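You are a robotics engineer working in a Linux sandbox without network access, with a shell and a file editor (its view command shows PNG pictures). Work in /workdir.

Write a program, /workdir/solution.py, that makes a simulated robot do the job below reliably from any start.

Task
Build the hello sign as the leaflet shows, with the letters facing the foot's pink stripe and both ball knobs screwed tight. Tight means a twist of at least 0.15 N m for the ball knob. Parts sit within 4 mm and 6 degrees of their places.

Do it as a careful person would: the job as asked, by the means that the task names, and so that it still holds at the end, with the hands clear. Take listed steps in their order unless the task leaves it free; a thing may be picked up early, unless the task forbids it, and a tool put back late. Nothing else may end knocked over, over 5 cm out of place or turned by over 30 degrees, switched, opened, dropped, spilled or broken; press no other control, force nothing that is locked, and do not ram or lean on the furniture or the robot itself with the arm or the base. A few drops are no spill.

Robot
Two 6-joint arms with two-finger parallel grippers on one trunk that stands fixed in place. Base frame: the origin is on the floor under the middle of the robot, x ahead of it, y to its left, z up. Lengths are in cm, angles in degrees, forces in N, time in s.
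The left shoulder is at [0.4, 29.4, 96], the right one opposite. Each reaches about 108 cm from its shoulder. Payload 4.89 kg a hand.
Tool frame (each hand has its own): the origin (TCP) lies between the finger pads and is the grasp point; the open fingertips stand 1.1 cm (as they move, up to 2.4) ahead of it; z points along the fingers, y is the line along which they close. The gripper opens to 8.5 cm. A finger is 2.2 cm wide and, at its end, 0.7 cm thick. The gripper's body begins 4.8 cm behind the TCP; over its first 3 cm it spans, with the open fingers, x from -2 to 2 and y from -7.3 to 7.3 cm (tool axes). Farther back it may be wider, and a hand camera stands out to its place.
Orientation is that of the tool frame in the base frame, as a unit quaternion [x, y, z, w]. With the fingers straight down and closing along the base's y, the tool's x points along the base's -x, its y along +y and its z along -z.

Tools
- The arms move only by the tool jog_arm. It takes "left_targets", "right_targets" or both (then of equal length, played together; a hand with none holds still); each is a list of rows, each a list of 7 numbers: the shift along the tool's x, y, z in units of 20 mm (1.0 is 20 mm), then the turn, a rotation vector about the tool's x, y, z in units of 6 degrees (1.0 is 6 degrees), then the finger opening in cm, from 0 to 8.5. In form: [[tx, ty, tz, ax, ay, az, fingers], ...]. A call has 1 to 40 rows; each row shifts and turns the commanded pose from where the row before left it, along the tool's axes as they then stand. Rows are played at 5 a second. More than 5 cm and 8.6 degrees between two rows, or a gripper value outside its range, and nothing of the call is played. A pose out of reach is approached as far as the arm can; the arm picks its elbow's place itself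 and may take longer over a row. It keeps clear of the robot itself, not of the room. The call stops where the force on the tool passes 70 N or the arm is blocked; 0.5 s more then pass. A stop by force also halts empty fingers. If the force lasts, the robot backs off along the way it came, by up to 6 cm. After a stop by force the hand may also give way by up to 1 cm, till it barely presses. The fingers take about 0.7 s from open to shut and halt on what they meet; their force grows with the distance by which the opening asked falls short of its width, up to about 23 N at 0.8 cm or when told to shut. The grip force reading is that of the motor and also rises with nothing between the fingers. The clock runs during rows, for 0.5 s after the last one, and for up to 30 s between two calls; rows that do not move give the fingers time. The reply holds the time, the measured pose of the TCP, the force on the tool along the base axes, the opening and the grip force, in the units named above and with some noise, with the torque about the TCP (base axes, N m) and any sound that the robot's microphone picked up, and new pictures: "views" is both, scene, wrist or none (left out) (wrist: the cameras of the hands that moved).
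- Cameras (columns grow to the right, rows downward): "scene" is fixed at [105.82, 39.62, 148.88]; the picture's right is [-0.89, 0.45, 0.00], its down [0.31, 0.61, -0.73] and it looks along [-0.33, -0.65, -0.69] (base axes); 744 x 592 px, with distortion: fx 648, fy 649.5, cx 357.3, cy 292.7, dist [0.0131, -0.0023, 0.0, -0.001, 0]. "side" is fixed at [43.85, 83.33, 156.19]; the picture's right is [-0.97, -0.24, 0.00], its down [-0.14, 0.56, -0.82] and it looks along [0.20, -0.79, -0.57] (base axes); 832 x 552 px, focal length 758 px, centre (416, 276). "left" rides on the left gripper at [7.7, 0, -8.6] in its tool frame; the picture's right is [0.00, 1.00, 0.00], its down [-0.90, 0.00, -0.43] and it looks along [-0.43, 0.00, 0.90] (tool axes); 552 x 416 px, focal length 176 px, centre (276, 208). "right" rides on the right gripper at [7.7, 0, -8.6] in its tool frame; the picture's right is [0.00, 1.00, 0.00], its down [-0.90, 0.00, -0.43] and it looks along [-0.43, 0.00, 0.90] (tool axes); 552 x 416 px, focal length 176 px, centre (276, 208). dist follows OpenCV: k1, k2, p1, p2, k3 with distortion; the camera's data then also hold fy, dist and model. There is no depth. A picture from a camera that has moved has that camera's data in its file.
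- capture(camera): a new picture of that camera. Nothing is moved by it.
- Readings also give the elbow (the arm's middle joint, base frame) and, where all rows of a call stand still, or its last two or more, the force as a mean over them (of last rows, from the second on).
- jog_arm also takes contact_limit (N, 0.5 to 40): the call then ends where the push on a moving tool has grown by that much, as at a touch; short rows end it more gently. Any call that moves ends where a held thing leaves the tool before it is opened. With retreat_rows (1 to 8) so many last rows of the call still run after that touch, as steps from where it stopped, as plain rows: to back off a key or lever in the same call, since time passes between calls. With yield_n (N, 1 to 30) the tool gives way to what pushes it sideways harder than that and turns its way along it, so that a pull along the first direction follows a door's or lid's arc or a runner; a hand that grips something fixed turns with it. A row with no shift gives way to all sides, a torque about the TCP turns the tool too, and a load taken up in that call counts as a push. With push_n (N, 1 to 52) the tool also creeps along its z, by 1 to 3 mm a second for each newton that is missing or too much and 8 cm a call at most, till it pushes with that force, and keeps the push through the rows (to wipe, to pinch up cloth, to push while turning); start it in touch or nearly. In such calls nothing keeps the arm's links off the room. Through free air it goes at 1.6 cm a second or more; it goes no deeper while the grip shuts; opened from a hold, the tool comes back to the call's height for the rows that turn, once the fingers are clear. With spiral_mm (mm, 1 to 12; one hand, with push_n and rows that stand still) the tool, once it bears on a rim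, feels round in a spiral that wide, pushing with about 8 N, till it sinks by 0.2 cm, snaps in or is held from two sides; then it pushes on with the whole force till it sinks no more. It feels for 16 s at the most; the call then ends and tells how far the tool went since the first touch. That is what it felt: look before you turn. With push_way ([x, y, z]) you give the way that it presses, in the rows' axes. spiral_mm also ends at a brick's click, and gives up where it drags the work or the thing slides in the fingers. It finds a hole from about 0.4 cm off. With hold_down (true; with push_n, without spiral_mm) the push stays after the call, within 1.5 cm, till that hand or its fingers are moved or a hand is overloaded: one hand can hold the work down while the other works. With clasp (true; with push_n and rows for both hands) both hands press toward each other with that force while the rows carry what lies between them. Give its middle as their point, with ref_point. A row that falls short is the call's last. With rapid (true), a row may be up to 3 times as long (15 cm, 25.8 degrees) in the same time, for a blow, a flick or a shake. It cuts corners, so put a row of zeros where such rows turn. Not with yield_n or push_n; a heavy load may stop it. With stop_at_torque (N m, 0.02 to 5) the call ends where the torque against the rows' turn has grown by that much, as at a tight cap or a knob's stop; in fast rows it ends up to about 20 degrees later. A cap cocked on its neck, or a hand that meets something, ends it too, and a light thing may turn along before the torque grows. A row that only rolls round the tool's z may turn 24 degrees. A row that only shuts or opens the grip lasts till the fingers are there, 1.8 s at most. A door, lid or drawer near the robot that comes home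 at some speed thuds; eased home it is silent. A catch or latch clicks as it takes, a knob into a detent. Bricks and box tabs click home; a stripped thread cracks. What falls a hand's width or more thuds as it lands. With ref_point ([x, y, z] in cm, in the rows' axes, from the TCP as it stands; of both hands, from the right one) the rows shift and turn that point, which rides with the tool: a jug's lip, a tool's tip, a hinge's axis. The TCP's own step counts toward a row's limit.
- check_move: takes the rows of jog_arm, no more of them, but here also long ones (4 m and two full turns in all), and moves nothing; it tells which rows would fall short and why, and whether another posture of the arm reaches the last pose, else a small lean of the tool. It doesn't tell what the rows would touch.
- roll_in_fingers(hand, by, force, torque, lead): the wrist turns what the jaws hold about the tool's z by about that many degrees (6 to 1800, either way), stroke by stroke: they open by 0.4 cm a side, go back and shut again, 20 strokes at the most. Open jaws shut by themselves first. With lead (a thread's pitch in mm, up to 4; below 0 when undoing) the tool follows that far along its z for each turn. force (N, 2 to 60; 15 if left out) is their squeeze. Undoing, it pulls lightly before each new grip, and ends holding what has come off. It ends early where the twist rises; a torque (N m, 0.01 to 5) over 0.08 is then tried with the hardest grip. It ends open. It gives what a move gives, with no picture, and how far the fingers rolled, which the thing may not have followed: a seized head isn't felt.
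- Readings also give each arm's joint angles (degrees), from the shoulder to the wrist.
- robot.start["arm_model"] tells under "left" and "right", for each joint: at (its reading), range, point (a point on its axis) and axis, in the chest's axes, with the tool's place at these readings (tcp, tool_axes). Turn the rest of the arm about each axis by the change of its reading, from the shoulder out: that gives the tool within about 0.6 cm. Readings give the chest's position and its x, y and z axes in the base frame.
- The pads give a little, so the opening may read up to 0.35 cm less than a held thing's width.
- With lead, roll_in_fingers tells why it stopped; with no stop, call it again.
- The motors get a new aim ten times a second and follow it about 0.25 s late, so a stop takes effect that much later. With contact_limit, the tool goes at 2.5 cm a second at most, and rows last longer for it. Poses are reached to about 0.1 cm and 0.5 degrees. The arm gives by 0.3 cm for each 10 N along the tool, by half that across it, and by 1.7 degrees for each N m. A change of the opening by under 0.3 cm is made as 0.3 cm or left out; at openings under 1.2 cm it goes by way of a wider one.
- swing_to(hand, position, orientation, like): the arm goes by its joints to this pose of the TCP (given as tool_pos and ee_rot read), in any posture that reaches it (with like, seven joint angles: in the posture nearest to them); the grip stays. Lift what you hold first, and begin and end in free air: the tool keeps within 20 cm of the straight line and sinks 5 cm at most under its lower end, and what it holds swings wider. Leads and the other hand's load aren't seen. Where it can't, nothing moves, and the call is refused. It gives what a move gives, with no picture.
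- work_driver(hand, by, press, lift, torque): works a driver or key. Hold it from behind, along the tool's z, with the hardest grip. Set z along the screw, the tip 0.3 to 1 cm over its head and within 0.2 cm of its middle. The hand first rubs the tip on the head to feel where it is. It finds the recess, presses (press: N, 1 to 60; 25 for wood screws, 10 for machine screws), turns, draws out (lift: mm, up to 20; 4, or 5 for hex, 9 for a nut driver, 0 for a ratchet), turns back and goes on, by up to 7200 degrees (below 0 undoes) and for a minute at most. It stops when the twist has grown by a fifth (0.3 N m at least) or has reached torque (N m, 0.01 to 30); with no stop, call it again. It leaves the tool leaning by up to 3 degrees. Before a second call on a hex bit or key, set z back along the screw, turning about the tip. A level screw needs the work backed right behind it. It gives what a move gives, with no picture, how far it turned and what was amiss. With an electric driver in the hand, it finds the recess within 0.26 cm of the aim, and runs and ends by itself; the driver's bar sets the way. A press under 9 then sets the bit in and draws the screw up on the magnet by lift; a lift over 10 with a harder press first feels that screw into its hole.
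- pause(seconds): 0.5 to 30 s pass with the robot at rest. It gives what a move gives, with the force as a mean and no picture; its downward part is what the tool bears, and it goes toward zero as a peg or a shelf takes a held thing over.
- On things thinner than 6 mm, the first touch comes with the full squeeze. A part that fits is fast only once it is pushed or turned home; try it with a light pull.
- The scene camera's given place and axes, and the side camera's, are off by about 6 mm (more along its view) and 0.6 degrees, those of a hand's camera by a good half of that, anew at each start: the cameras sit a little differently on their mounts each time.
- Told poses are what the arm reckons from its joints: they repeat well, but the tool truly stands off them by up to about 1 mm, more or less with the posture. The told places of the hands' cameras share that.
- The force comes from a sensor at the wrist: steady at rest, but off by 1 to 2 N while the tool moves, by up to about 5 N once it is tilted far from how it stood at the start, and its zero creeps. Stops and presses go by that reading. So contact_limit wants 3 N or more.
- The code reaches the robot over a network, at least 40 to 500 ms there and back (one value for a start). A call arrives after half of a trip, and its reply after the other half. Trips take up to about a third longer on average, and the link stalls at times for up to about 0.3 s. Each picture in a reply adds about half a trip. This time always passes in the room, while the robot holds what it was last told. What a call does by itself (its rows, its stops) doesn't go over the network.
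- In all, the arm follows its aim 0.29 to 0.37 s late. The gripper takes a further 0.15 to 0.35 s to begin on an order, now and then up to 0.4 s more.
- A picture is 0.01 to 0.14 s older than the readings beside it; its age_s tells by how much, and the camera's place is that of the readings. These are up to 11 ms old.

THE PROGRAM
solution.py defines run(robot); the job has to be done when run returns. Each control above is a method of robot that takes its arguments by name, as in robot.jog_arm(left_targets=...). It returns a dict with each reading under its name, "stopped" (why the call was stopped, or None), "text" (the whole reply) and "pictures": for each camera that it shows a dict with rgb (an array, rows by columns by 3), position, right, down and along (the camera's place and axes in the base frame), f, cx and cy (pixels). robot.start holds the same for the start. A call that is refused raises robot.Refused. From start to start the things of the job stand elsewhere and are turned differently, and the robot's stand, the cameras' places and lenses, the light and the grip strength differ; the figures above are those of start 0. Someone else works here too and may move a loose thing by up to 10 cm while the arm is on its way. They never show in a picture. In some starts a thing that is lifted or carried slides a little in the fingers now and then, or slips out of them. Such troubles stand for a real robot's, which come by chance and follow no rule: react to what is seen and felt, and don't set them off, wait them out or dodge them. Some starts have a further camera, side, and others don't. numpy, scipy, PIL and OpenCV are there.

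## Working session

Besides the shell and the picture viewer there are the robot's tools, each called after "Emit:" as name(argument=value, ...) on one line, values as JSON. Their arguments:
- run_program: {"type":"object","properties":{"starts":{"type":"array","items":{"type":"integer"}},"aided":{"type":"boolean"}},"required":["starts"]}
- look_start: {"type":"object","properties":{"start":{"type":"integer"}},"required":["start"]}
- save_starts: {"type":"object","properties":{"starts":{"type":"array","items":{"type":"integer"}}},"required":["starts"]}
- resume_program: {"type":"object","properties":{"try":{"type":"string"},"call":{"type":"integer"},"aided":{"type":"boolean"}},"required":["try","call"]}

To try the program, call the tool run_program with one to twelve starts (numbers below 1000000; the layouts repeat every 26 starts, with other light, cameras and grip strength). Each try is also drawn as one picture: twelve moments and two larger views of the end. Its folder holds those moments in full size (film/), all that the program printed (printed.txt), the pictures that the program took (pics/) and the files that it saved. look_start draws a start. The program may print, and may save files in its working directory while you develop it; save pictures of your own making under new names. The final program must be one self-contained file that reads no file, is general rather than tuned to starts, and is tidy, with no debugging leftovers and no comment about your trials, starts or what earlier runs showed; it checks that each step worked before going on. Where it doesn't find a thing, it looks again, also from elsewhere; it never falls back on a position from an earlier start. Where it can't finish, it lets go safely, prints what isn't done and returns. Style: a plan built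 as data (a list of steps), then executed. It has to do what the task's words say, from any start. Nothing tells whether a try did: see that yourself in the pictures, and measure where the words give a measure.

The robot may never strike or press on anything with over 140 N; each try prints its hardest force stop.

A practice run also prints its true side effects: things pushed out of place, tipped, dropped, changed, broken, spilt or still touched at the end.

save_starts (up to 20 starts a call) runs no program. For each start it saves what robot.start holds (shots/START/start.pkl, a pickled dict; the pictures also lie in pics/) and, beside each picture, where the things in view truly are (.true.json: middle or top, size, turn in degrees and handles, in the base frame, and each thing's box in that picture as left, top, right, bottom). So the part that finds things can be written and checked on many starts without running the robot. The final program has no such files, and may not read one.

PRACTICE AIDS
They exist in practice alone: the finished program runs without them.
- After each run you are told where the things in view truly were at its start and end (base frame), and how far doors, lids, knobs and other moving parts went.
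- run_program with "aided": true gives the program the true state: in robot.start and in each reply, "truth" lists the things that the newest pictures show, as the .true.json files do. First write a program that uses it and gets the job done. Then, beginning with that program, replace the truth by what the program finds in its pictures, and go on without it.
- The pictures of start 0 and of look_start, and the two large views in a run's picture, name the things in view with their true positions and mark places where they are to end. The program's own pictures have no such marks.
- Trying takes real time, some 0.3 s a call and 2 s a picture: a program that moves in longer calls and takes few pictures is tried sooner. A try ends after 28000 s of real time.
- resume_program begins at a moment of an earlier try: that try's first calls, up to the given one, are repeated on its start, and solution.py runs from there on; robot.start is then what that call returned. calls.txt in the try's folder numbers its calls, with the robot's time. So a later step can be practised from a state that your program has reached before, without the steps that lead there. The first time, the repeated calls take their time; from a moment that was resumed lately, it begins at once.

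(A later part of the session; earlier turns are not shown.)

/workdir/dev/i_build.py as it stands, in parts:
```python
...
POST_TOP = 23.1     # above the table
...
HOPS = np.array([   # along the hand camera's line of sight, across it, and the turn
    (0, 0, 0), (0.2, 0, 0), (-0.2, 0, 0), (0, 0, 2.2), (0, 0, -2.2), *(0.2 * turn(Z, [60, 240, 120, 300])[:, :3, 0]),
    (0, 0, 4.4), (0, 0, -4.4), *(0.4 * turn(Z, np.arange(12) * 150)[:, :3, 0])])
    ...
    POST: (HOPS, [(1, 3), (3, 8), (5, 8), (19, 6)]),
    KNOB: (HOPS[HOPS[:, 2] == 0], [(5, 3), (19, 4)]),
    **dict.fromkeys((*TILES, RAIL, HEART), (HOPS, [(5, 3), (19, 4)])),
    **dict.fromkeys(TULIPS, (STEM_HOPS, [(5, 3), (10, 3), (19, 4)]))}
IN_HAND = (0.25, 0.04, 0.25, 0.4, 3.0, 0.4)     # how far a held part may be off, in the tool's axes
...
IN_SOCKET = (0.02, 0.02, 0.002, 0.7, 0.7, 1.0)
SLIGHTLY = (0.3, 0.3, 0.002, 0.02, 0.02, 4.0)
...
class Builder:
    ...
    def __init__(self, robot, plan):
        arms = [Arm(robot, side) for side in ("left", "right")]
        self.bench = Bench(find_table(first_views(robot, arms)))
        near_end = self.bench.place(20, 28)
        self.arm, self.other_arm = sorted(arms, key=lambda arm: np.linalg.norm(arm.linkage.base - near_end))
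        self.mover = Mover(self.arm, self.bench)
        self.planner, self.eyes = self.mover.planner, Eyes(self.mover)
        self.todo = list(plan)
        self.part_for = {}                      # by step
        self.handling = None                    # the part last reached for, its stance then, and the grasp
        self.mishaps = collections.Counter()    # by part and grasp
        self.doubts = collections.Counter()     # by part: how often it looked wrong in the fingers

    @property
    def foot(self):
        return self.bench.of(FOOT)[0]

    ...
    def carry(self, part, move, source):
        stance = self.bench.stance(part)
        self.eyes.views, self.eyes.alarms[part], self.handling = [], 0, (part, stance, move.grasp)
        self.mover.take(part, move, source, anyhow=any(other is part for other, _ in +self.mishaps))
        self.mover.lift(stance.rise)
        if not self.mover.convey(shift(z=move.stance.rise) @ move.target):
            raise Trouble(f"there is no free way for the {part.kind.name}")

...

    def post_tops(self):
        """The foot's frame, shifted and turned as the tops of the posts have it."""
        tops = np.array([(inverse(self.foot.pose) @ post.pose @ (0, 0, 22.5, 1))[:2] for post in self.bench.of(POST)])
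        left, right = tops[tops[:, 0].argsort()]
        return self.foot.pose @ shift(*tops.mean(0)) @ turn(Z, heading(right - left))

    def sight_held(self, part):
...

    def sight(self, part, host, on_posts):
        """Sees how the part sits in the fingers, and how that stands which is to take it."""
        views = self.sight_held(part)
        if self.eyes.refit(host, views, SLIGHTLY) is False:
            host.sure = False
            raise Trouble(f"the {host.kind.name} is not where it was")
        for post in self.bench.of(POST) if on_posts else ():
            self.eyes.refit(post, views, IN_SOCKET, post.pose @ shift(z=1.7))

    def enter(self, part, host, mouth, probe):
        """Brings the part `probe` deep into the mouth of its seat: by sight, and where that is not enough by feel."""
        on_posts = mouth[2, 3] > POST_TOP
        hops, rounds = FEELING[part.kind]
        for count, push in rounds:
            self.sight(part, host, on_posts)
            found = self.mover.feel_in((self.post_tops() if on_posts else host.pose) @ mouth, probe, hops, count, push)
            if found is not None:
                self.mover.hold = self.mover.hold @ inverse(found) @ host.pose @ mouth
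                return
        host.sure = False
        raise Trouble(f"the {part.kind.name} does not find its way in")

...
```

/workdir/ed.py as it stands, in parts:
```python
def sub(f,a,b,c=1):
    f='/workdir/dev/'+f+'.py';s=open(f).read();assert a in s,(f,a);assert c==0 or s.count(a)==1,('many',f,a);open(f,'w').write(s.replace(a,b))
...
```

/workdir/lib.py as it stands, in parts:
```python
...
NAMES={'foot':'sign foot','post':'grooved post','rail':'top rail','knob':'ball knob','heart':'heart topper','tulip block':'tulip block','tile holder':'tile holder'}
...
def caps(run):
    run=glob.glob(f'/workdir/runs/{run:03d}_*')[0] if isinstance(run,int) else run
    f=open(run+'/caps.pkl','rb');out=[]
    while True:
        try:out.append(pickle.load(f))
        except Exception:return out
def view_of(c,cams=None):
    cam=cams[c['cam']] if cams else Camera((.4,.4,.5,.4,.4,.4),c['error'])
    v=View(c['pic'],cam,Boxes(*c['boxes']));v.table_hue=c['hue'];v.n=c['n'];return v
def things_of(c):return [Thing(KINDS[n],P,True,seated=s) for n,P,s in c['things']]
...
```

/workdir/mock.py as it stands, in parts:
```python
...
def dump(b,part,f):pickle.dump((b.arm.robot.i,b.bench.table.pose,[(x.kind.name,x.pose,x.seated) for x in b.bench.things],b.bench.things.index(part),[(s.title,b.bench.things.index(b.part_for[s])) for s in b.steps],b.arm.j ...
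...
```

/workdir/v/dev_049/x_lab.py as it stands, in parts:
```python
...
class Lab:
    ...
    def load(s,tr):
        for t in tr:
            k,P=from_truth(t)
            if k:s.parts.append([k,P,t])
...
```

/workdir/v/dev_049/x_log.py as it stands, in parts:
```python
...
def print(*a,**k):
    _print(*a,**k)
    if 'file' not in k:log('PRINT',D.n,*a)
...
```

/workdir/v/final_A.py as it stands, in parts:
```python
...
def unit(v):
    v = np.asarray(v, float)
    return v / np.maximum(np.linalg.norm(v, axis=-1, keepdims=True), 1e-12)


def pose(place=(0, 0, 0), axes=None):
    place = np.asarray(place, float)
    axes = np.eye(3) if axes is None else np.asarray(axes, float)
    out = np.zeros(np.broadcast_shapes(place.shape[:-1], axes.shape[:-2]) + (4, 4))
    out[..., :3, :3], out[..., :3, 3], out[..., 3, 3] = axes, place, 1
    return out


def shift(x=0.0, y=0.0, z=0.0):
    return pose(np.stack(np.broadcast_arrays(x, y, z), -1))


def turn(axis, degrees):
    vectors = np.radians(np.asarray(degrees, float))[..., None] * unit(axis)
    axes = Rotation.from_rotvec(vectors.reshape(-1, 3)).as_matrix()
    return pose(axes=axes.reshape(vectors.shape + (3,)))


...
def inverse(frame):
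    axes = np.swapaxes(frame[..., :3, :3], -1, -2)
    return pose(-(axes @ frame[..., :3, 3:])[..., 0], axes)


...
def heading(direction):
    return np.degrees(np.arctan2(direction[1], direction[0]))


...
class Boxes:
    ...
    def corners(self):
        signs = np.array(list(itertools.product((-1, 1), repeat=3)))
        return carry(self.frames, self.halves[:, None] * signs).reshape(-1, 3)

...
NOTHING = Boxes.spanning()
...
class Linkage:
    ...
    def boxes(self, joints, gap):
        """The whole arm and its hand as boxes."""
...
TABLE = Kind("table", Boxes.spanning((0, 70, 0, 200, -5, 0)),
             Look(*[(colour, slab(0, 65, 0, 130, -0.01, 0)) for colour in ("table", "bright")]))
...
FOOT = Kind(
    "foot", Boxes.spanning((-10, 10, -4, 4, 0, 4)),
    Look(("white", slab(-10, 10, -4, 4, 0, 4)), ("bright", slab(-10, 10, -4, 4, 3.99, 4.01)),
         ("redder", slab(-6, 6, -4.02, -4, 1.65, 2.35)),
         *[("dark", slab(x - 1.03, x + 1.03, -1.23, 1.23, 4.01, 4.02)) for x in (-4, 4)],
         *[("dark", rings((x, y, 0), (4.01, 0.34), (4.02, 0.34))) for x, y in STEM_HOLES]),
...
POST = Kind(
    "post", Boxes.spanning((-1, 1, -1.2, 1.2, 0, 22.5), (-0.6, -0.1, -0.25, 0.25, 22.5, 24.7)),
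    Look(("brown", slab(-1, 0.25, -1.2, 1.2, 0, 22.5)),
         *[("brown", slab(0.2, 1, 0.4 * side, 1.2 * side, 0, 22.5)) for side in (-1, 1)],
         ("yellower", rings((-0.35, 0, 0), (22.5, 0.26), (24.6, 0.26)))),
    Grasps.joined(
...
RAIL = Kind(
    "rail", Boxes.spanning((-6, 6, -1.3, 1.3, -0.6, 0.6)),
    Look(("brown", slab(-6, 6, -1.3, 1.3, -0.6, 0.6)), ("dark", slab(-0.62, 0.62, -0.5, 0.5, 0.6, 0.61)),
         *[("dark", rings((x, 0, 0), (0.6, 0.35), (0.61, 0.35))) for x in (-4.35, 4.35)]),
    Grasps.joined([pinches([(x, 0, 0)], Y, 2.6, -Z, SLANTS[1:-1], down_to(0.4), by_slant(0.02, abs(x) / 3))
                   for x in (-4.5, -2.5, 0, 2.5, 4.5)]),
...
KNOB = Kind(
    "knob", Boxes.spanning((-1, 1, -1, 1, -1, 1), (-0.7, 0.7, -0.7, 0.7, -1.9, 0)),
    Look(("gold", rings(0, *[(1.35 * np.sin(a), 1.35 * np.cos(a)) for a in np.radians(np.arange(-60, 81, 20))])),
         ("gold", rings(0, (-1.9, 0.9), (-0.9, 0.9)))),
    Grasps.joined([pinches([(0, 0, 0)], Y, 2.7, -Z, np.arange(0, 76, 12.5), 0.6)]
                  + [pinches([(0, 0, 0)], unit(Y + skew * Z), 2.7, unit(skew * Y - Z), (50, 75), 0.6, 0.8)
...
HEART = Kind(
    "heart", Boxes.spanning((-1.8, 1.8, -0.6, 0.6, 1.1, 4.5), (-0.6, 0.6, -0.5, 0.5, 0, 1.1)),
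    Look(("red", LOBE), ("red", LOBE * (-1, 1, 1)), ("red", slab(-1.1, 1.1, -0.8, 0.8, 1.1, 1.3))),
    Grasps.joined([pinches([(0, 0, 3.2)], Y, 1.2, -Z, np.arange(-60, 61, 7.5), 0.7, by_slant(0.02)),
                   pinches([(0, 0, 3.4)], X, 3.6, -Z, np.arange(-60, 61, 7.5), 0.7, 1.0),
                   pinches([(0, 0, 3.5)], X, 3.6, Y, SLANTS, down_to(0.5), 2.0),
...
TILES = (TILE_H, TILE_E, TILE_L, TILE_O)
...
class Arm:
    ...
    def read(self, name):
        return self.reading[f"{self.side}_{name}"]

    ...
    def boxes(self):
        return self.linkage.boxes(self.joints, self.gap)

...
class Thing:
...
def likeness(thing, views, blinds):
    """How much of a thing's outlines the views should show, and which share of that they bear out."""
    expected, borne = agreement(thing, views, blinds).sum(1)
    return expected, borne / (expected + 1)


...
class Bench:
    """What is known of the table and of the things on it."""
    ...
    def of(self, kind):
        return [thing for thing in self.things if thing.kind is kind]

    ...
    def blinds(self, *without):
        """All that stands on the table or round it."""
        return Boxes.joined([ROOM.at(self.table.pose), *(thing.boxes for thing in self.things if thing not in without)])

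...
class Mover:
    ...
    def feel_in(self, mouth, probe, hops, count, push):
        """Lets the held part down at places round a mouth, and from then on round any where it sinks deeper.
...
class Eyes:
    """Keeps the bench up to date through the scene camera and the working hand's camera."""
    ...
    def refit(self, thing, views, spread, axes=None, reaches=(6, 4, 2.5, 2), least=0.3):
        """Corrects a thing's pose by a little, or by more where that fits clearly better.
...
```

```bash
cd /workdir && python3 t103.py; grep -n "REFIT\|CARRY\|PRINT\|STEP" runs/051_start1020/log.txt | awk -F: '$1>0' | sed -n '1,400p' | grep -n "post\|STEP\|PRINT" | cut -c1-190 | sed -n 8,80p
```

```text
0 252 mean [-0.02 -0.01  0.01 -0.01 -0.02 -0.02 -0.15] sd [0.06 0.05 0.05 0.1  0.1  0.1  0.07] corr 0.58 0.25 sd(err) [0.05 0.1 ] max true [0.22 0.77] max top [0.44 0.56 0.3 ]
1 44 mean [-0.02 -0.02  0.01 -0.02 -0.03 -0.03 -0.15] sd [0.06 0.05 0.05 0.04 0.1  0.1  0.07] corr 0.34 0.23 sd(err) [0.06 0.06] max true [0.11 0.12] max top [0.33 0.46 0.3 ]
2 88 mean [-0.03 -0.01  0.01 -0.01 -0.04 -0.01 -0.15] sd [0.05 0.07 0.05 0.06 0.09 0.13 0.07] corr 0.15 0.49 sd(err) [0.06 0.06] max true [0.19 0.18] max top [0.28 0.39 0.3 ]
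11:125:REFIT 88 check_bench post True like 155 0.81 moved 0.04 1.1 | err [ 0.07 -0.04 -0.05] yaw -0 tilt 0/0 -> err [ 0.1  -0.01 -0.05] yaw -1 tilt 0/0
12:126:CARRY 88 post last cost 0.0 g 243 2.4 slants 0 0 wider 0.0 to [ 77.91 -20.84  74.6 ]
13:135:REFIT 96 sight_held post True like 128 0.90 moved 0.22 0.1 | err [-0.05  0.05 -0.02] yaw -0 tilt 0/0 -> err [ 0.01 -0.16 -0.1 ] yaw -0 tilt 0/0
15:142:REFIT 101 sight_held post True like 129 0.90 moved 0.01 0.0 | err [ 0.08 -0.19 -0.07] yaw -0 tilt 0/0 -> err [ 0.09 -0.19 -0.07] yaw -0 tilt 0/0
17:153:REFIT 110 confirm post True like 55 0.89 moved 0.11 0.1 | err [ 0.11 -0.02 -0.05] yaw -0 tilt 0/0 -> err [ 0.12 -0.04 -0.15] yaw -0 tilt 0/0
18:155:STEP 110 plug in the right post t 304.5 cpu 84
19:161:REFIT 114 check_bench post True like 146 0.93 moved 0.05 0.1 | err [ 0.01 -0.03 -0.  ] yaw 0 tilt 90/90 -> err [-0.   -0.07 -0.  ] yaw 0 tilt 90/90
20:172:REFIT 123 check_bench post True like 146 0.92 moved 0.03 0.1 | err [-0.   -0.07 -0.  ] yaw 0 tilt 90/90 -> err [-0.   -0.04 -0.  ] yaw 0 tilt 90/90
21:173:CARRY 123 post host cost 11.1 g 72 2.0 slants 15 75 wider 0.0 to [ 79.67 -28.63  74.6 ]
22:184:REFIT 133 sight_held post True like 127 0.83 moved 0.08 0.5 | err [ 0.07 -0.02  0.08] yaw -0 tilt 0/0 -> err [ 0.13 -0.03  0.09] yaw -0 tilt 1/0
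24:198:REFIT 145 check_bench post True like 130 0.70 moved 0.01 1.2 | err [ 0.07 -0.02 -0.05] yaw -0 tilt 0/0 -> err [ 0.08 -0.02 -0.05] yaw -2 tilt 0/0
25:199:CARRY 145 post last cost 0.0 g 243 2.4 slants 0 0 wider 0.0 to [ 79.67 -28.62  74.6 ]
26:208:REFIT 153 sight_held post True like 108 0.74 moved 0.12 0.2 | err [-0.04 -0.04  0.04] yaw -0 tilt 0/0 -> err [ 0.02  0.   -0.04] yaw -0 tilt 0/0
28:218:REFIT 161 confirm post True like 60 0.87 moved 0.17 0.4 | err [ 0.07 -0.02 -0.05] yaw -0 tilt 0/0 -> err [ 0.04  0.02 -0.2 ] yaw -1 tilt 0/0
29:220:STEP 161 slide in the letter O t 406.7 cpu 90
36:258:REFIT 192 sight post True like 40 0.79 moved 0.04 1.4 | err [ 0.03  0.05 -0.2 ] yaw -1 tilt 0/0 -> err [-0.23  0.06 -0.2 ] yaw -1 tilt 1/0
37:259:REFIT 192 sight post True like 144 0.75 moved 0.01 0.1 | err [ 0.11 -0.02 -0.15] yaw -0 tilt 0/0 -> err [ 0.12 -0.02 -0.15] yaw -0 tilt 0/0
40:275:REFIT 205 sight post True like 38 0.85 moved 0.00 0.2 | err [-0.21  0.04 -0.2 ] yaw -1 tilt 1/0 -> err [-0.25  0.04 -0.2 ] yaw -1 tilt 1/0
41:276:REFIT 205 sight post True like 143 0.74 moved 0.00 0.1 | err [ 0.04 -0.04 -0.15] yaw -0 tilt 0/0 -> err [ 0.04 -0.06 -0.15] yaw -0 tilt 0/0
42:294:PRINT 222 Trouble while trying to slide in the letter O: the letter O does not go home.
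47:328:REFIT 250 sight post True like 90 0.66 moved 0.04 1.7 | err [-0.26  0.05 -0.2 ] yaw -1 tilt 1/0 -> err [ 0.06  0.03 -0.2 ] yaw -0 tilt 0/0
48:329:REFIT 250 sight post True like 92 0.73 moved 0.01 0.1 | err [ 0.02 -0.04 -0.15] yaw 1 tilt 0/0 -> err [ 0.04 -0.05 -0.15] yaw 1 tilt 0/0
50:344:STEP 262 slide in the letter L t 616.3 cpu 94
55:365:REFIT 278 sight post True like 92 0.72 moved 0.00 0.1 | err [ 0.05  0.02 -0.2 ] yaw -1 tilt 0/0 -> err [ 0.05  0.04 -0.2 ] yaw -0 tilt 0/0
56:366:REFIT 278 sight post True like 92 0.63 moved 0.00 0.1 | err [ 0.04 -0.06 -0.15] yaw 1 tilt 0/0 -> err [ 0.03 -0.07 -0.15] yaw 1 tilt 0/0
58:378:STEP 287 slide in the letter L t 667.4 cpu 95
63:398:REFIT 302 sight post True like 92 0.71 moved 0.00 0.1 | err [ 0.06  0.03 -0.2 ] yaw -0 tilt 0/0 -> err [ 0.06  0.04 -0.2 ] yaw -0 tilt 0/0
64:399:REFIT 302 sight post True like 92 0.69 moved 0.00 0.1 | err [ 0.04 -0.18 -0.15] yaw -0 tilt 0/0 -> err [ 0.02 -0.19 -0.15] yaw -0 tilt 0/0
66:412:STEP 312 slide in the letter E t 718.3 cpu 96
73:449:REFIT 342 sight post True like 38 0.40 moved 0.03 1.3 | err [ 0.05  0.05 -0.2 ] yaw -0 tilt 0/0 -> err [-0.19  0.06 -0.2 ] yaw -0 tilt 1/0
74:450:REFIT 342 sight post True like 142 0.81 moved 0.00 0.1 | err [ 0.01 -0.08 -0.15] yaw -0 tilt 0/0 -> err [ 0.03 -0.07 -0.15] yaw -0 tilt 0/0
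76:468:STEP 357 slide in the letter H t 812.5 cpu 98
81:488:REFIT 372 sight post True like 37 0.34 moved 0.00 0.1 | err [-0.29  0.06 -0.2 ] yaw -0 tilt 1/0 -> err [-0.31  0.06 -0.2 ] yaw -0 tilt 1/0
82:489:REFIT 372 sight post True like 143 0.80 moved 0.01 0.4 | err [ 0.02 -0.16 -0.15] yaw 1 tilt 0/0 -> err [ 0.02 -0.1  -0.15] yaw 1 tilt 0/0
88:527:REFIT 402 sight post False like 32 0.27 moved 0.00 0.0 | err [-0.22  0.08 -0.2 ] yaw -0 tilt 1/0 -> err [-0.22  0.08 -0.2 ] yaw -0 tilt 1/0
89:528:REFIT 402 sight post True like 87 0.81 moved 0.01 0.4 | err [ 0.02 -0.08 -0.15] yaw 1 tilt 0/0 -> err [ 0.02 -0.14 -0.15] yaw 0 tilt 0/0
92:544:REFIT 415 sight post False like 33 0.20 moved 0.00 0.0 | err [-0.32  0.07 -0.2 ] yaw -1 tilt 1/0 -> err [-0.32  0.07 -0.2 ] yaw -1 tilt 1/0
93:545:REFIT 415 sight post True like 84 0.77 moved 0.00 0.2 | err [ 0.04 -0.15 -0.15] yaw 0 tilt 0/0 -> err [ 0.03 -0.18 -0.15] yaw 0 tilt 0/0
94:595:PRINT 464 Not done: put on the top rail; screw on the left knob; screw on the right knob; plug in the heart; plug in the yellow tulip; plug in the red tulip; plug in the purple tulip;
95:597:PRINT 465 FINAL post 0.06/0/0, post 0.06/0/0, O 0.08/1/0, L 0.02/1/0, L 0.02/1/0, E 0.02/1/0, H 0.02/1/0, rail 35.92/43/0, knob 32.43/0/75, knob 27.59/0/75, heart 38.82/13/0, yellow 2
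```

```bash
cd /workdir && cat lib.py | cut -c1-260; cat par.sh; nproc; sed -n '/^def fit/,/^def align/p' dev/f_see.py | head -120
```

```text
import sh,glob,sys,json,pickle,time
for f in ('a_geom','b_arm','c_kit','d_plan','e_arm','f_see','g_bench','h_eyes','i_build'): exec(compile(open(f'/workdir/dev/{f}.py').read(),f,'exec'))
np.set_printoptions(precision=2,suppress=True,linewidth=190)
def draw(view,things,blinds,f=2,box=None):
    im=sh.up(np.uint8(255*(view.rgb/255)**.7),f).copy()
    for t in things:
        o=Outline(t,view,blinds(t));m=o.matches()
        for p,w,k in zip(o.pixels,o.weights,m):
            if w>.02:cv2.circle(im,tuple(int(x) for x in ((p+.5)*f-.5)*16),8,(0,255,0) if k>.3 else (255,0,0),-1,cv2.LINE_AA,4)
    if box is not None:
        c=(view.project(box[0][None])[0][0]*f).astype(int);r=box[1]*f;im=cv2.copyMakeBorder(im,2000,2000,2000,2000,0)[2000+c[1]-r:2000+c[1]+r,2000+c[0]-r:2000+c[0]+r]
    return im
def start_views(i):
    st=pickle.load(open(f'/workdir/shots/{i}/start.pkl','rb')) if isinstance(i,int) else i
    rb=Boxes.joined([Linkage(h,st).boxes(np.delete(st[h+'_joint angles'],2),8.5) for h in('left','right')])
    return [View(p,Camera((.4,.4,.5,.4,.4,.4) if c in('left','right') else (.6,.6,1,.6,.6,.6)),rb) for c,p in st['pictures'].items() if c!='side']
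def data_views(run):
    S=sh.load(run);st=pickle.load(open(f'/workdir/runs/{run}/start.pkl','rb'));tr={}
    for s in S:
        for t in s['r']['truth']:tr[(t['name'],tuple(t['centre']))]=t
    h=S[1]['cam'];o='left' if h=='right' else 'right';L=Linkage(h,st);q=np.delete(st[o+'_joint angles'],2)
    idle=Linkage(o,st).boxes([q[0],-30,115,85,90,q[5]],8.5);cams={h:Camera((.4,.4,.5,.4,.4,.4)),'scene':Camera((.6,.6,1,.6,.6,.6))};V=[]
    for s in S:
        p=s['pic']
        if s['cam']==h:T=pose(p['position'],np.stack([p['right'],p['down'],p['along']],1))@inverse(CAMERA_IN_TOOL)
        else:T=L.tool(np.delete(st[h+'_joint angles'],2));T[2,3]=106
        V.append(View(p,cams[s['cam']],Boxes.joined([idle,L.boxes(L.solve(T)[0],8.5)])))
    return V,list(cams.values()),list(tr.values()),st
NAMES={'foot':'sign foot','post':'grooved post','rail':'top rail','knob':'ball knob','heart':'heart topper','tulip block':'tulip block','tile holder':'tile holder'}
def true_pose(t):
    n=t['name'];P=pose(t['centre'])@turn(Z,t['yaw']);tilt=t['tilt']
    return {'sign foot':lambda:P@shift(z=-2),'tulip block':lambda:P@shift(z=-1.6),'tile holder':lambda:P@shift(z=-1.15)@turn(Z,90),
      'grooved post':lambda:P@turn(X,90 if tilt>45 else 0)@shift(z=-12.35),'letter tile':lambda:P@turn(X,-90 if tilt>45 else 0)@shift(y=.1),'top rail':lambda:P,
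      'heart topper':lambda:P@shift(z=-2.25),'wooden tulip':lambda:P@shift(z=-t['size'][2]/2),'ball knob':lambda:P@turn(Y,-tilt)@shift(z=.27)}[n]()
def error(th,tr):
    k=th.kind;n=NAMES.get(k.name,'letter tile' if 'letter' in k.name else 'wooden tulip')
    c=[Thing(k,true_pose(t)) for t in tr if t['name']==n]
    if not c:return None
    b=min(c,key=lambda o:np.linalg.norm(o.middle-th.middle))
    return th.middle-b.middle,min(apart(th.pose@a,b.pose)[1] for a in k.alike)
KINDS={k.name:k for k in (*PARTS,FOOT,BLOCK,HOLDER,LEAFLET)}
def caps(run):
    run=glob.glob(f'/workdir/runs/{run:03d}_*')[0] if isinstance(run,int) else run
    f=open(run+'/caps.pkl','rb');out=[]
    while True:
        try:out.append(pickle.load(f))
        except Exception:return out
def view_of(c,cams=None):
    cam=cams[c['cam']] if cams else Camera((.4,.4,.5,.4,.4,.4),c['error'])
    v=View(c['pic'],cam,Boxes(*c['boxes']));v.table_hue=c['hue'];v.n=c['n'];return v
def things_of(c):return [Thing(KINDS[n],P,True,seated=s) for n,P,s in c['things']]
def crop(view,p,r_cm,size=260,gamma=.75):
    px,d,_=view.project(np.array([p],float));r=r_cm*view.focal[0]/d[0];f=size/2/r
    M=np.array([[f,0,size/2-f*px[0,0]],[0,f,size/2-f*px[0,1]]]);im=cv2.warpAffine(np.uint8(255*(view.rgb/255)**gamma),M,(size,size),flags=cv2.INTER_CUBIC)
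    cv2.putText(im,str(getattr(view,'n','')),(2,12),0,.45,(0,255,0),1);return im,M
def crop_fit(view,thing,blinds,r_cm,p=None,size=260):
    im,M=crop(view,thing.middle if p is None else p,r_cm,size);o=Outline(thing,view,blinds)
    for q,w,k in zip(o.pixels@M[:,:2].T+M[:,2],o.weights,o.matches()):
        if w>.02:cv2.circle(im,tuple(int(x) for x in q),1,(0,255,0) if k>.3 else (255,0,0),-1)
    return im
def sets(which=None):
    for n,(D,T,things) in pickle.load(open('/workdir/v/sets.pkl','rb')).items():
        if which and n not in which:continue
        V=[];cams={}
        for d in D:
            v=View.__new__(View);vars(v).update(d['d']);v.rgb=v.rgb.astype(np.float32);v.robot_boxes=Boxes(*d['rb'])
            v.camera=cams.setdefault(d['scene'],camera_for('scene' if d['scene'] else 'x'));v.camera.error=d['err'];V.append(v)
        b=Bench(Thing(TABLE,T));b.things=[Thing(KINDS[k],P) for k,P in things if k!='leaflet' or 1];b.unknown=NOTHING
        yield n,V,b
#!/bin/bash
# par.sh script args... : two halves in parallel
export OMP_NUM_THREADS=1 OPENBLAS_NUM_THREADS=1
s=$1;shift;a=("$@");n=$(( (${#a[@]}+1)/2 ))
python3 $s ${a[@]:0:$n} > v/o1_$$.txt 2>&1 & python3 $s ${a[@]:$n} > v/o2_$$.txt 2>&1; wait; cat v/o1_$$.txt v/o2_$$.txt
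rm v/o?_$$.txt
2
def fit(things, views, blinds, spread, reaches=(6, 4, 2.5, 2), axes=None, cameras=()):
    """Moves things, and corrects cameras, till the outlines lie on the views' edges.

    `blinds` gives what may hide a thing. `spread` tells how far each may be off, along `axes` (a pose) if given, else
    along the base's axes at its middle.
    """
    anchors = [pose(thing.middle) if axes is None else axes for thing in things]
    held = [inverse(anchor) @ thing.pose for anchor, thing in zip(anchors, things)]
    state = np.array([np.zeros(6)] * len(things) + [camera.error for camera in cameras])
    stiffness = np.concatenate([in_radians(spread)] * len(things) + [in_radians(c.spread) for c in cameras]) ** -2.0

    def moments(frame, outline):
        gains = outline.gains @ frame[:3, :3]
        return np.hstack([gains, np.cross(carry(inverse(frame), outline.points), gains)])

    for reach in reaches:
        rows, offsets, weights = [np.zeros((0, state.size))], [[]], [[]]
        for number, thing in enumerate(things):
            before = blinds(thing)
            for outline in (Outline(thing, view, before) for view in views):
                if len(outline.points):
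                    slopes = np.zeros((len(outline.points), *state.shape))
                    slopes[:, number] = moments(anchors[number] @ pose(state[number, :3]), outline)
                    if outline.view.camera in cameras:
                        column = len(things) + cameras.index(outline.view.camera)
                        slopes[:, column] = -moments(outline.view.frame, outline)
                    offset, plain = outline.edges(reach)
                    rows.append(slopes.reshape(len(slopes), -1))
                    offsets.append(offset)
                    weights.append(plain * outline.weights)
        rows, offsets, weights = map(np.concatenate, (rows, offsets, weights))
        step = np.zeros(state.size)
        for width in reach * np.array([1, 0.5, 0.3, 0.25]):
            trusted = rows.T * weights / (1 + ((offsets - rows @ step) / width) ** 2) ** 2
            step = np.linalg.solve(trusted @ rows + np.diag(stiffness), trusted @ offsets - stiffness * state.ravel())
        state += step.reshape(state.shape)
        for thing, anchor, hold, twist in zip(things, anchors, held, state):
            thing.pose = twisted(anchor, twist) @ hold
        for camera, error in zip(cameras, state[len(things):]):
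            camera.error = error.copy()


def align(views, things, blinds):
```

```bash
cd /workdir && cat > t104.py <<'EOF'
exec(open('lib.py').read())
R=[]
runs=sorted(glob.glob('runs/04[2-8]_start*')+glob.glob('runs/051*'))
for d in [runs[int(i)] for i in sys.argv[1:] if int(i)<len(runs)]:
    try:C=caps(d)
    except Exception:continue
    for h,a,c in zip(C,C[1:],C[2:]):
        if not a['held'] or a['cam']!='scene' or not a['who'].startswith('sight_held'):continue
        k=a['things'][a['held'][0]][0]
        if not('letter' in k or k in('rail','knob','heart')):continue
        T=things_of(a);Tn=things_of(c);foot=[t for t in T if t.kind is FOOT][0]
        tf=[t for t in a['truth'] if t['name']=='sign foot'];tp=[t for t in a['truth'] if 'post' in t['name']]
        posts=[t for t in T if t.kind is POST]
        if not tf or len(tp)!=2 or not all(p.seated for p in posts):continue
        b=Bench(Thing(TABLE,a['table']));b.things=T;b.unknown=NOTHING
        e=Eyes.__new__(Eyes);e.bench=b;V=[view_of(h),view_of(a)]
        part=T[a['held'][0]];part.pose=a['tool']@a['held'][1]
        if part.pose[2,3]<97:continue
        e.refit(part,V,IN_HAND,a['tool'],(10,6,4,2.5,2));e.refit(foot,V,SLIGHTLY)
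        F=foot.pose;n=NAMES.get(k,'letter tile');cs=part.kind.boxes.corners();mid=carry(part.pose,[(cs.min(0)+cs.max(0))/2 if k!='knob' else (0,0,-.275)])[0]
        tt=[t for t in a['truth'] if t['name']==n]
        if not tt:continue
        tt=min(tt,key=lambda t:np.linalg.norm(t['centre']-mid));herr=(mid-tt['centre'])@F[:3,:3]
        if np.linalg.norm(herr)>1:continue
        posts.sort(key=lambda p:(inverse(F)@p.pose)[0,3]);tp.sort(key=lambda t:carry(inverse(F),[t['centre']])[0][0])
        TF=pose((*tf[0]['centre'][:2],74))@turn(Z,tf[0]['yaw']+180*round((heading(F[:3,0])-tf[0]['yaw'])/180))
        ttop=[]
        for s,t in zip((-4,4),tp):
            dev=carry(inverse(TF),[t['centre']])[0][:2]-(s,0);ttop.append(carry(inverse(F)@TF,[(*((s,0)+1.95*dev),23.1)])[0][:2])
        top=lambda p:carry(inverse(F)@p.pose,[(0,0,22.5)])[0][:2]
        start=[p.pose for p in posts];nom=[F@shift(4*s,0,.6)@turn(Z,90+90*s) for s in(-1,1)];out={}
        for name,P0,W in(('chain',start,V),('both',nom,V),('hand',nom,V[:1]),('scene',nom,V[1:])):
            for p,P in zip(posts,P0):p.pose=P
            ok=[e.refit(p,W,IN_SOCKET,p.pose@shift(z=1.7)) for p in posts]
            out[name]=(np.array([top(p) for p in posts]),ok,[likeness(p,W,b.blinds(p)) for p in posts])
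        R.append(dict(run=d,n=a['n'],k=k,herr=herr,hyaw=(heading(part.pose[:3,0])-tt['yaw']+90)%180-90,ttop=np.array(ttop),x=(inverse(F)@part.pose)[0,3],out=out,tf=tf[0],tp=tp))
pickle.dump(R,open(f'v/sight_{sys.argv[1]}.pkl','wb'));print(len(R),R[0]['tf'],R[0]['tp'][0])
EOF
ls -d runs/04[2-8]_start* runs/051* | wc -l; rm -f v/sight_*.pkl; time ./par.sh t104.py $(seq 0 31)
```

```text
27
125 {'name': 'sign foot', 'centre': [82.0, -26.8, 76.0], 'size': [20.0, 8.0, 4.0], 'yaw': -90.0, 'tilt': 0, 'foot_top_z': [74.0, 78.0]} {'name': 'grooved post', 'centre': [82.0, -22.8, 87.0], 'size': [2.0, 2.4, 24.7], 'yaw': -90.0, 'tilt': 0, 'foot_top_z': [74.6, 99.3]}
88 {'name': 'sign foot', 'centre': [85.1, -32.5, 76.0], 'size': [20.0, 8.0, 4.0], 'yaw': -89.0, 'tilt': 0, 'foot_top_z': [74.0, 78.0]} {'name': 'grooved post', 'centre': [85.0, -28.5, 87.0], 'size': [2.0, 2.4, 24.7], 'yaw': -89.0, 'tilt': 0, 'foot_top_z': [74.6, 99.3]}
real	0m53.560s
user	1m28.900s
sys	0m1.016s
```

```bash
cd /workdir && cat > t105.py <<'EOF'
exec(open('lib.py').read())
R=sum((pickle.load(open(f,'rb')) for f in glob.glob('v/sight_*.pkl')),[])
nom=np.array([[-4,0],[4,0.]])
def show(name,f,sel):
    E=[]
    for r in R:
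        if not sel(r):continue
        tops=f(r);t=r['true'];
        x=r['x'] if r['k']=='knob' else 0
        def at(T):return T.mean(0)+unit(np.r_[T[1]-T[0],0])[:2]*x
        e=at(tops)-at(t)-r['herr'][:2];E.append((*e,heading(tops[1]-tops[0])-heading(t[1]-t[0])))
    E=np.array(E);print('%-14s'%name,len(E),'mean',E.mean(0),'sd',E.std(0),'p95',np.percentile(abs(E),95,axis=0),'max',abs(E).max(0))
for r in R:
    TF=pose((*r['tf']['centre'][:2],74));r['true']=r['ttop']
    # upright posts at the mean of the truths
    dev=r['ttop'];r['true']=dev
for kinds in (('letter',),('rail',),('knob',),('heart',)):
    sel=lambda r:r['k'].split()[0] in kinds;print(kinds)
    show('nominal',lambda r:nom,sel)
    for v in('chain','both','hand','scene'):
        show(v,lambda r:r['out'][v][0],sel)
    show('both/2',lambda r:(r['out']['both'][0]+nom)/2,sel)
    show('hand/2',lambda r:(r['out']['hand'][0]+nom)/2,sel)
for v in('chain','both','hand','scene'):
    d=np.array([(*(r['out'][v][0][i]-nom[i]),*(r['ttop'][i]-nom[i]),*r['out'][v][2][i]) for r in R for i in(0,1)])
    for lo,hi in((0,12),(12,45),(45,80),(80,300)):
        s=d[(d[:,4]>=lo)&(d[:,4]<hi)]
        if len(s):print(v,lo,hi,len(s),'est sd',s[:,:2].std(0),'max',abs(s[:,:2]).max(0),'true sd',s[:,2:4].std(0),'err sd',(s[:,:2]-s[:,2:4]).std(0))
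EOF
python3 t105.py
```

```text
('letter',)
nominal        126 mean [-0.03  0.02  0.05] sd [0.1  0.17 1.  ] p95 [0.23 0.15 1.59] max [0.32 1.25 4.78]
chain          126 mean [-0.02  0.01 -0.26] sd [0.09 0.12 1.48] p95 [0.18 0.17 2.44] max [0.23 0.74 7.74]
both           126 mean [-0.03  0.02 -0.15] sd [0.09 0.1  1.28] p95 [0.19 0.16 2.17] max [0.3  0.61 7.93]
hand           126 mean [-0.04  0.03 -0.03] sd [0.09 0.12 1.45] p95 [0.2  0.14 1.44] max [0.31 0.84 9.13]
scene          126 mean [-0.02 -0.   -0.21] sd [0.09 0.16 1.18] p95 [0.17 0.17 2.72] max [0.28 1.21 4.22]
both/2         126 mean [-0.03  0.02 -0.05] sd [0.09 0.13 1.05] p95 [0.2  0.15 1.67] max [0.31 0.82 5.61]
hand/2         126 mean [-0.03  0.02  0.01] sd [0.1  0.14 1.18] p95 [0.22 0.15 1.45] max [0.31 1.04 6.17]
('rail',)
nominal        22 mean [0.02 0.04 0.13] sd [0.13 0.05 0.73] p95 [0.25 0.1  1.53] max [0.37 0.16 1.57]
chain          22 mean [ 0.03  0.01 -0.38] sd [0.13 0.09 0.92] p95 [0.28 0.17 1.73] max [0.32 0.23 2.27]
both           22 mean [ 0.03  0.03 -0.03] sd [0.11 0.05 0.72] p95 [0.24 0.1  1.19] max [0.33 0.11 1.45]
hand           22 mean [0.03 0.04 0.17] sd [0.12 0.05 0.72] p95 [0.25 0.1  1.53] max [0.37 0.11 1.73]
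scene          22 mean [ 0.02  0.03 -0.06] sd [0.12 0.06 0.75] p95 [0.25 0.12 1.17] max [0.33 0.12 1.61]
both/2         22 mean [0.02 0.03 0.05] sd [0.12 0.05 0.69] p95 [0.25 0.1  1.15] max [0.35 0.12 1.21]
hand/2         22 mean [0.02 0.04 0.15] sd [0.12 0.05 0.72] p95 [0.25 0.1  1.53] max [0.37 0.13 1.65]
('knob',)
nominal        44 mean [-0.02  0.   -0.4 ] sd [0.11 0.16 1.14] p95 [0.21 0.32 2.56] max [0.46 0.41 3.08]
chain          44 mean [-0.01 -0.01 -0.21] sd [0.11 0.13 1.11] p95 [0.19 0.21 1.92] max [0.36 0.43 3.63]
both           44 mean [-0.01 -0.   -0.09] sd [0.11 0.11 0.99] p95 [0.18 0.23 1.99] max [0.43 0.31 2.53]
hand           44 mean [-0.02 -0.   -0.31] sd [0.11 0.14 1.05] p95 [0.19 0.26 2.1 ] max [0.44 0.35 2.89]
scene          44 mean [-0.02  0.   -0.2 ] sd [0.11 0.12 1.03] p95 [0.19 0.23 2.34] max [0.45 0.31 2.49]
both/2         44 mean [-0.01 -0.   -0.25] sd [0.11 0.12 0.99] p95 [0.19 0.26 2.16] max [0.44 0.33 2.81]
hand/2         44 mean [-0.02  0.   -0.36] sd [0.11 0.15 1.08] p95 [0.2  0.28 2.22] max [0.45 0.38 2.89]
('heart',)
nominal        21 mean [-0.03  0.02 -0.24] sd [0.13 0.07 0.66] p95 [0.27 0.14 1.19] max [0.34 0.15 1.26]
chain          21 mean [-0.02 -0.01  0.2 ] sd [0.16 0.11 1.11] p95 [0.25 0.18 1.96] max [0.31 0.31 2.07]
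both           21 mean [-0.04  0.   -0.23] sd [0.13 0.07 1.01] p95 [0.32 0.13 1.76] max [0.33 0.14 2.28]
hand           21 mean [-0.04  0.02 -0.22] sd [0.12 0.07 0.66] p95 [0.27 0.14 1.18] max [0.34 0.15 1.26]
scene          21 mean [-0.03  0.   -0.28] sd [0.13 0.07 1.04] p95 [0.32 0.14 1.76] max [0.33 0.14 2.28]
both/2         21 mean [-0.03  0.01 -0.24] sd [0.13 0.07 0.8 ] p95 [0.29 0.13 1.36] max [0.34 0.14 1.77]
hand/2         21 mean [-0.04  0.02 -0.23] sd [0.12 0.07 0.66] p95 [0.27 0.14 1.18] max [0.34 0.15 1.26]
chain 0 12 2 est sd [0.05 0.01] max [0.11 0.07] true sd [0.02 0.  ] err sd [0.07 0.01]
chain 12 45 107 est sd [0.09 0.16] max [0.39 0.56] true sd [0.12 0.12] err sd [0.12 0.15]
chain 45 80 154 est sd [0.12 0.09] max [0.44 0.39] true sd [0.11 0.18] err sd [0.11 0.16]
chain 80 300 163 est sd [0.1  0.11] max [0.4  0.84] true sd [0.1  0.14] err sd [0.09 0.1 ]
both 0 12 2 est sd [0. 0.] max [0. 0.] true sd [0.02 0.  ] err sd [0.02 0.  ]
both 12 45 105 est sd [0.04 0.12] max [0.14 0.52] true sd [0.12 0.12] err sd [0.11 0.13]
both 45 80 154 est sd [0.08 0.11] max [0.41 1.04] true sd [0.11 0.18] err sd [0.08 0.13]
both 80 300 165 est sd [0.07 0.1 ] max [0.39 0.83] true sd [0.1  0.14] err sd [0.07 0.09]
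hand 0 12 220 est sd [0. 0.] max [0. 0.] true sd [0.11 0.15] err sd [0.11 0.15]
hand 12 45 81 est sd [0.05 0.06] max [0.25 0.22] true sd [0.09 0.16] err sd [0.09 0.15]
hand 45 80 124 est sd [0.07 0.11] max [0.33 0.83] true sd [0.12 0.14] err sd [0.07 0.09]
hand 80 300 1 est sd [0. 0.] max [0.05 0.07] true sd [0. 0.] err sd [0. 0.]
scene 0 12 4 est sd [0. 0.] max [0. 0.] true sd [0.13 0.04] err sd [0.13 0.04]
scene 12 45 187 est sd [0.05 0.12] max [0.15 0.52] true sd [0.12 0.11] err sd [0.12 0.12]
scene 45 80 188 est sd [0.07 0.05] max [0.41 0.3 ] true sd [0.09 0.19] err sd [0.07 0.18]
scene 80 300 47 est sd [0.1  0.05] max [0.39 0.24] true sd [0.13 0.1 ] err sd [0.09 0.08]
```

```bash
cd /workdir && cat > t106.py <<'EOF'
exec(open('lib.py').read())
R=sum((pickle.load(open(f,'rb')) for f in glob.glob('v/sight_*.pkl')),[])
nom=np.array([[-4,0],[4,0.]])
for r in R:
    big=max(abs(r['out']['both'][0]-nom).max(),abs(r['ttop']-nom).max())>.3
    if '051' in r['run'] or big:
        print(r['run'][5:],r['n'],r['k'],'true',(r['ttop']-nom).ravel(),*[f"{v} {(r['out'][v][0]-nom).ravel()} {[str(o)[0] for o in r['out'][v][1]]} {np.array(r['out'][v][2]).ravel().round(2).tolist()}" for v in('both',)],'hand',(r['out']['hand'][0]-nom).ravel())
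EOF
python3 t106.py
```

```text
042_start14 525 knob true [ 0.04 -0.46  0.04 -0.1 ] both [ 0.06 -0.06 -0.07  0.04] ['T', 'T'] [79.62, 0.82, 45.11, 0.97] hand [ 0.06 -0.04 -0.04  0.06]
042_start9 227 letter L true [ 0.15  0.05  0.14 -0.35] both [ 0.02  0.03 -0.02 -0.28] ['T', 'T'] [138.65, 0.73, 47.15, 0.59] hand [ 0.06  0.01 -0.03 -0.19]
042_start9 240 letter L true [ 0.09 -0.15  0.06 -0.82] both [ 0.03 -0.23  0.02 -0.48] ['T', 'T'] [141.28, 0.68, 36.31, 0.55] hand [ 0.03 -0.21  0.    0.  ]
043_start6 406 knob true [-0.14 -0.1  -0.04  0.31] both [-0.02 -0.04  0.04  0.04] ['T', 'T'] [55.32, 0.89, 37.57, 0.79] hand [ 0.  0. -0.  0.]
046_start2 252 letter L true [-0.39 -0.05  0.02 -0.09] both [-0.27 -0.02 -0.02 -0.02] ['T', 'T'] [76.76, 0.9, 68.11, 0.69] hand [-0.28 -0.01  0.    0.  ]
046_start2 377 knob true [-0.39 -0.05 -0.26 -0.04] both [-0.   -0.02 -0.05 -0.03] ['T', 'T'] [22.21, 0.84, 70.41, 0.9] hand [ 0.    0.   -0.04 -0.03]
046_start57 143 letter O true [ 0.05 -0.17  0.03 -0.32] both [ 0.02 -0.    0.01 -0.06] ['T', 'T'] [88.1, 0.83, 122.25, 0.82] hand [ 0.   -0.    0.04 -0.05]
046_start57 343 knob true [ 0.04 -0.17  0.03 -0.34] both [ 0.07  0.08 -0.05 -0.25] ['T', 'T'] [96.47, 0.83, 64.53, 0.84] hand [ 0.07  0.15 -0.02 -0.  ]
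046_start57 414 knob true [ 0.06 -0.47  0.04 -0.04] both [-0.1  -0.17 -0.05 -0.09] ['T', 'T'] [100.88, 0.84, 31.93, 0.87] hand [ 0.04 -0.06  0.   -0.  ]
046_start67 212 letter L true [ 0.22 -0.04  0.47  0.05] both [ 0.1   0.02  0.26 -0.  ] ['T', 'T'] [66.18, 0.82, 70.61, 0.75] hand [-0.   -0.    0.26  0.01]
046_start67 273 letter H true [ 0.18 -0.04  0.44  0.06] both [ 0.03  0.01  0.   -0.05] ['T', 'T'] [116.54, 0.81, 30.2, 0.87] hand [0.03 0.05 0.   0.  ]
046_start78 283 letter L true [-0.07  0.71  0.17  1.17] both [0.01 0.76 0.33 0.07] ['T', 'T'] [124.48, 0.76, 65.32, 0.67] hand [0.02 0.76 0.   0.  ]
046_start78 296 letter L true [-0.03  0.88  0.21  1.35] both [0.   0.83 0.2  1.04] ['T', 'T'] [121.19, 0.75, 64.03, 0.76] hand [ 0.03  0.83 -0.   -0.  ]
046_start78 362 letter E true [-0.46 -0.15  0.35  0.16] both [-0.39 -0.1   0.41  0.08] ['T', 'T'] [135.06, 0.83, 74.58, 0.67] hand [-0.33 -0.09  0.   -0.  ]
046_start78 383 letter H true [-0.27 -0.19 -0.12 -0.15] both [-0.32 -0.05 -0.03 -0.02] ['T', 'T'] [136.2, 0.82, 65.04, 0.82] hand [-0.28 -0.05  0.    0.08]
046_start78 403 rail true [-0.29 -0.2  -0.13 -0.16] both [-0.32 -0.07 -0.06 -0.05] ['T', 'T'] [88.13, 0.77, 49.19, 0.84] hand [ 0. -0. -0.  0.]
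051_start1020 192 letter O true [-0.02 -0.1  -0.01 -0.06] both [-0.01  0.04 -0.14 -0.5 ] ['T', 'T'] [143.98, 0.76, 39.94, 0.76] hand [-0.01  0.01  0.    0.  ]
051_start1020 205 letter O true [-0.    0.08 -0.04 -0.07] both [ 0.03  0.01 -0.14 -0.52] ['T', 'T'] [143.32, 0.74, 39.16, 0.76] hand [ 0.01 -0.03  0.    0.  ]
051_start1020 250 letter O true [-0.01 -0.   -0.04 -0.16] both [0.03 0.05 0.02 0.02] ['T', 'T'] [91.21, 0.73, 90.5, 0.67] hand [ 0.   -0.    0.02  0.02]
051_start1020 278 letter L true [-0.02 -0.   -0.06 -0.15] both [ 0.01  0.04 -0.03  0.02] ['T', 'T'] [91.95, 0.63, 92.69, 0.73] hand [ 0.    0.   -0.03  0.02]
051_start1020 302 letter L true [-0.22  0.04 -0.06 -0.16] both [ 0.    0.02 -0.02  0.02] ['T', 'T'] [91.96, 0.69, 92.62, 0.72] hand [ 0.   -0.   -0.02  0.02]
051_start1020 342 letter E true [-0.02 -0.   -0.05 -0.15] both [ 0.05  0.03 -0.12 -0.44] ['T', 'T'] [143.75, 0.81, 38.77, 0.41] hand [0.04 0.   0.   0.  ]
051_start1020 372 letter H true [-0.2   0.04 -0.    0.04] both [-0.08  0.06 -0.1  -0.38] ['T', 'T'] [143.11, 0.81, 37.37, 0.44] hand [-0.08  0.05  0.    0.  ]
051_start1020 402 rail true [-0.18  0.05 -0.02 -0.14] both [ 0.02  0.06 -0.    0.  ] ['T', 'F'] [86.97, 0.81, 34.08, 0.23] hand [-0.  0. -0.  0.]
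```

```bash
cd /workdir && cat > e1.py <<'EOF'
from ed import *
sub('i_build','''    KNOB: (HOPS[HOPS[:, 2] == 0], [(5, 3), (19, 4)]),
    **dict.fromkeys((*TILES, RAIL, HEART), (HOPS, [(5, 3), (19, 4)])),
''','''    KNOB: (HOPS[HOPS[:, 2] == 0], [(5, 3), (5, 3), (19, 4)]),
    **dict.fromkeys((*TILES, RAIL, HEART), (HOPS, [(5, 3), (5, 3), (19, 4)])),
''')
sub('i_build','''        self.doubts = collections.Counter()     # by part: how often it looked wrong in the fingers
''','''        self.doubts = collections.Counter()     # by part: how often it looked wrong in the fingers
        self.sightings = collections.Counter()  # by part: how often it was aimed at a seat
''')
sub('i_build','''    def post_tops(self):
        """The foot's frame, shifted and turned as the tops of the posts have it."""
        tops = np.array([(inverse(self.foot.pose) @ post.pose @ (0, 0, 22.5, 1))[:2] for post in self.bench.of(POST)])
        left, right = tops[tops[:, 0].argsort()]
        return self.foot.pose @ shift(*tops.mean(0)) @ turn(Z, heading(right - left))
''','''    def post_tops(self, views):
        """The foot's frame, shifted and turned as the views show the tops of the posts."""
        tops = []
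        for step, post in self.part_for.items():
            if step.kind is POST:
                post.pose = self.foot.pose @ step.seat
                self.eyes.refit(post, views, IN_SOCKET, post.pose @ shift(z=1.7))
                tops.append((inverse(self.foot.pose) @ post.pose @ (0, 0, 22.5, 1))[:2])
        left, right = sorted(tops, key=lambda top: top[0])
        return self.foot.pose @ shift(*(left + right) / 2) @ turn(Z, heading(right - left))
''')
sub('i_build','''    def sight(self, part, host, on_posts):
        """Sees how the part sits in the fingers, and how that stands which is to take it."""
''','''    def sight(self, part, host, mouth):
        """Sees how the part sits in the fingers, and where the mouth of its seat is.

        A mouth on the posts is taken by turns where they seem to lean, and where it is if they stand upright.
        """
''')
sub('i_build','''        for post in self.bench.of(POST) if on_posts else ():
            self.eyes.refit(post, views, IN_SOCKET, post.pose @ shift(z=1.7))
''','''        self.sightings[part] += 1
        return (self.post_tops(views) if mouth[2, 3] > POST_TOP and self.sightings[part] % 2 else host.pose) @ mouth
''')
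sub('i_build','''        on_posts = mouth[2, 3] > POST_TOP
''','')
sub('i_build','''            self.sight(part, host, on_posts)
            found = self.mover.feel_in((self.post_tops() if on_posts else host.pose) @ mouth, probe, hops, count, push)
''','''            found = self.mover.feel_in(self.sight(part, host, mouth), probe, hops, count, push)
''')
EOF
cp -r dev v/dev_051 && python3 e1.py && diff v/dev_051/i_build.py dev/i_build.py | head -80; cat ends3.py; ls runs/050_start1012; cat runs/050_start1012/printed.txt | head; cat dev/x_t5.py
```

```text
46,47c46,47
<     KNOB: (HOPS[HOPS[:, 2] == 0], [(5, 3), (19, 4)]),
<     **dict.fromkeys((*TILES, RAIL, HEART), (HOPS, [(5, 3), (19, 4)])),
---
>     KNOB: (HOPS[HOPS[:, 2] == 0], [(5, 3), (5, 3), (19, 4)]),
>     **dict.fromkeys((*TILES, RAIL, HEART), (HOPS, [(5, 3), (5, 3), (19, 4)])),
84a85
>         self.sightings = collections.Counter()  # by part: how often it was aimed at a seat
336,340c337,346
<     def post_tops(self):
<         """The foot's frame, shifted and turned as the tops of the posts have it."""
<         tops = np.array([(inverse(self.foot.pose) @ post.pose @ (0, 0, 22.5, 1))[:2] for post in self.bench.of(POST)])
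<         left, right = tops[tops[:, 0].argsort()]
<         return self.foot.pose @ shift(*tops.mean(0)) @ turn(Z, heading(right - left))
---
>     def post_tops(self, views):
>         """The foot's frame, shifted and turned as the views show the tops of the posts."""
>         tops = []
>         for step, post in self.part_for.items():
>             if step.kind is POST:
>                 post.pose = self.foot.pose @ step.seat
>                 self.eyes.refit(post, views, IN_SOCKET, post.pose @ shift(z=1.7))
>                 tops.append((inverse(self.foot.pose) @ post.pose @ (0, 0, 22.5, 1))[:2])
>         left, right = sorted(tops, key=lambda top: top[0])
>         return self.foot.pose @ shift(*(left + right) / 2) @ turn(Z, heading(right - left))
355,356c361,365
<     def sight(self, part, host, on_posts):
<         """Sees how the part sits in the fingers, and how that stands which is to take it."""
---
>     def sight(self, part, host, mouth):
>         """Sees how the part sits in the fingers, and where the mouth of its seat is.
> 
>         A mouth on the posts is taken by turns where they seem to lean, and where it is if they stand upright.
>         """
361,362c370,371
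<         for post in self.bench.of(POST) if on_posts else ():
<             self.eyes.refit(post, views, IN_SOCKET, post.pose @ shift(z=1.7))
---
>         self.sightings[part] += 1
>         return (self.post_tops(views) if mouth[2, 3] > POST_TOP and self.sightings[part] % 2 else host.pose) @ mouth
366d374
<         on_posts = mouth[2, 3] > POST_TOP
369,370c377
<             self.sight(part, host, on_posts)
<             found = self.mover.feel_in((self.post_tops() if on_posts else host.pose) @ mouth, probe, hops, count, push)
---
>             found = self.mover.feel_in(self.sight(part, host, mouth), probe, hops, count, push)
exec(open('lib.py').read())
# ends3.py RUN start:x,y,yaw ... : the sign in the film's last frame
ims=[]
for a in sys.argv[2:]:
    s,r=a.split(':');x,y,yaw=map(float,r.split(','));d=f'runs/{int(sys.argv[1]):03d}_start{s}'
    F=shift(x,y,74)@turn(Z,yaw);p=carry(F,[(0,0,14)])[0]
    J=json.load(open(glob.glob(d+'/pics/*scene.json')[0]));im=cv2.imread(sorted(glob.glob(d+'/film/*.png'))[-1])[...,::-1]
    w=cv2.imread(glob.glob(d+'/pics/*scene.png')[0]).shape;J['rgb']=cv2.resize(im,w[1::-1]);v=View(J,Camera((1,)*6),NOTHING)
    v.n=s+(' stripe side' if (v.frame[:3,3]-p)@F[:3,1]<0 else ' back');ims.append(crop(v,p,18,350)[0])
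sh.save('a',sh.grid(ims,4))
calls.txt
film
film.png
pics
printed.txt
solution.py
Trouble while trying to screw on the right knob: the knob does not find its way in.
_mp=make_plan
@wrap(Builder,'do')
def w_do5(old,b,step):
    if step.kind is RAIL:
        log('POSTS',[t for t in D.truth if 'post' in t['name']],[(inverse(b.foot.pose)@p.pose@(-.35,0,24.7,1))[:3] for p in b.bench.of(POST)])
        b.free_hand();getattr(b,step.action)(step);log('RAILDONE');raise Trouble('stop')
    old(b,step)
```

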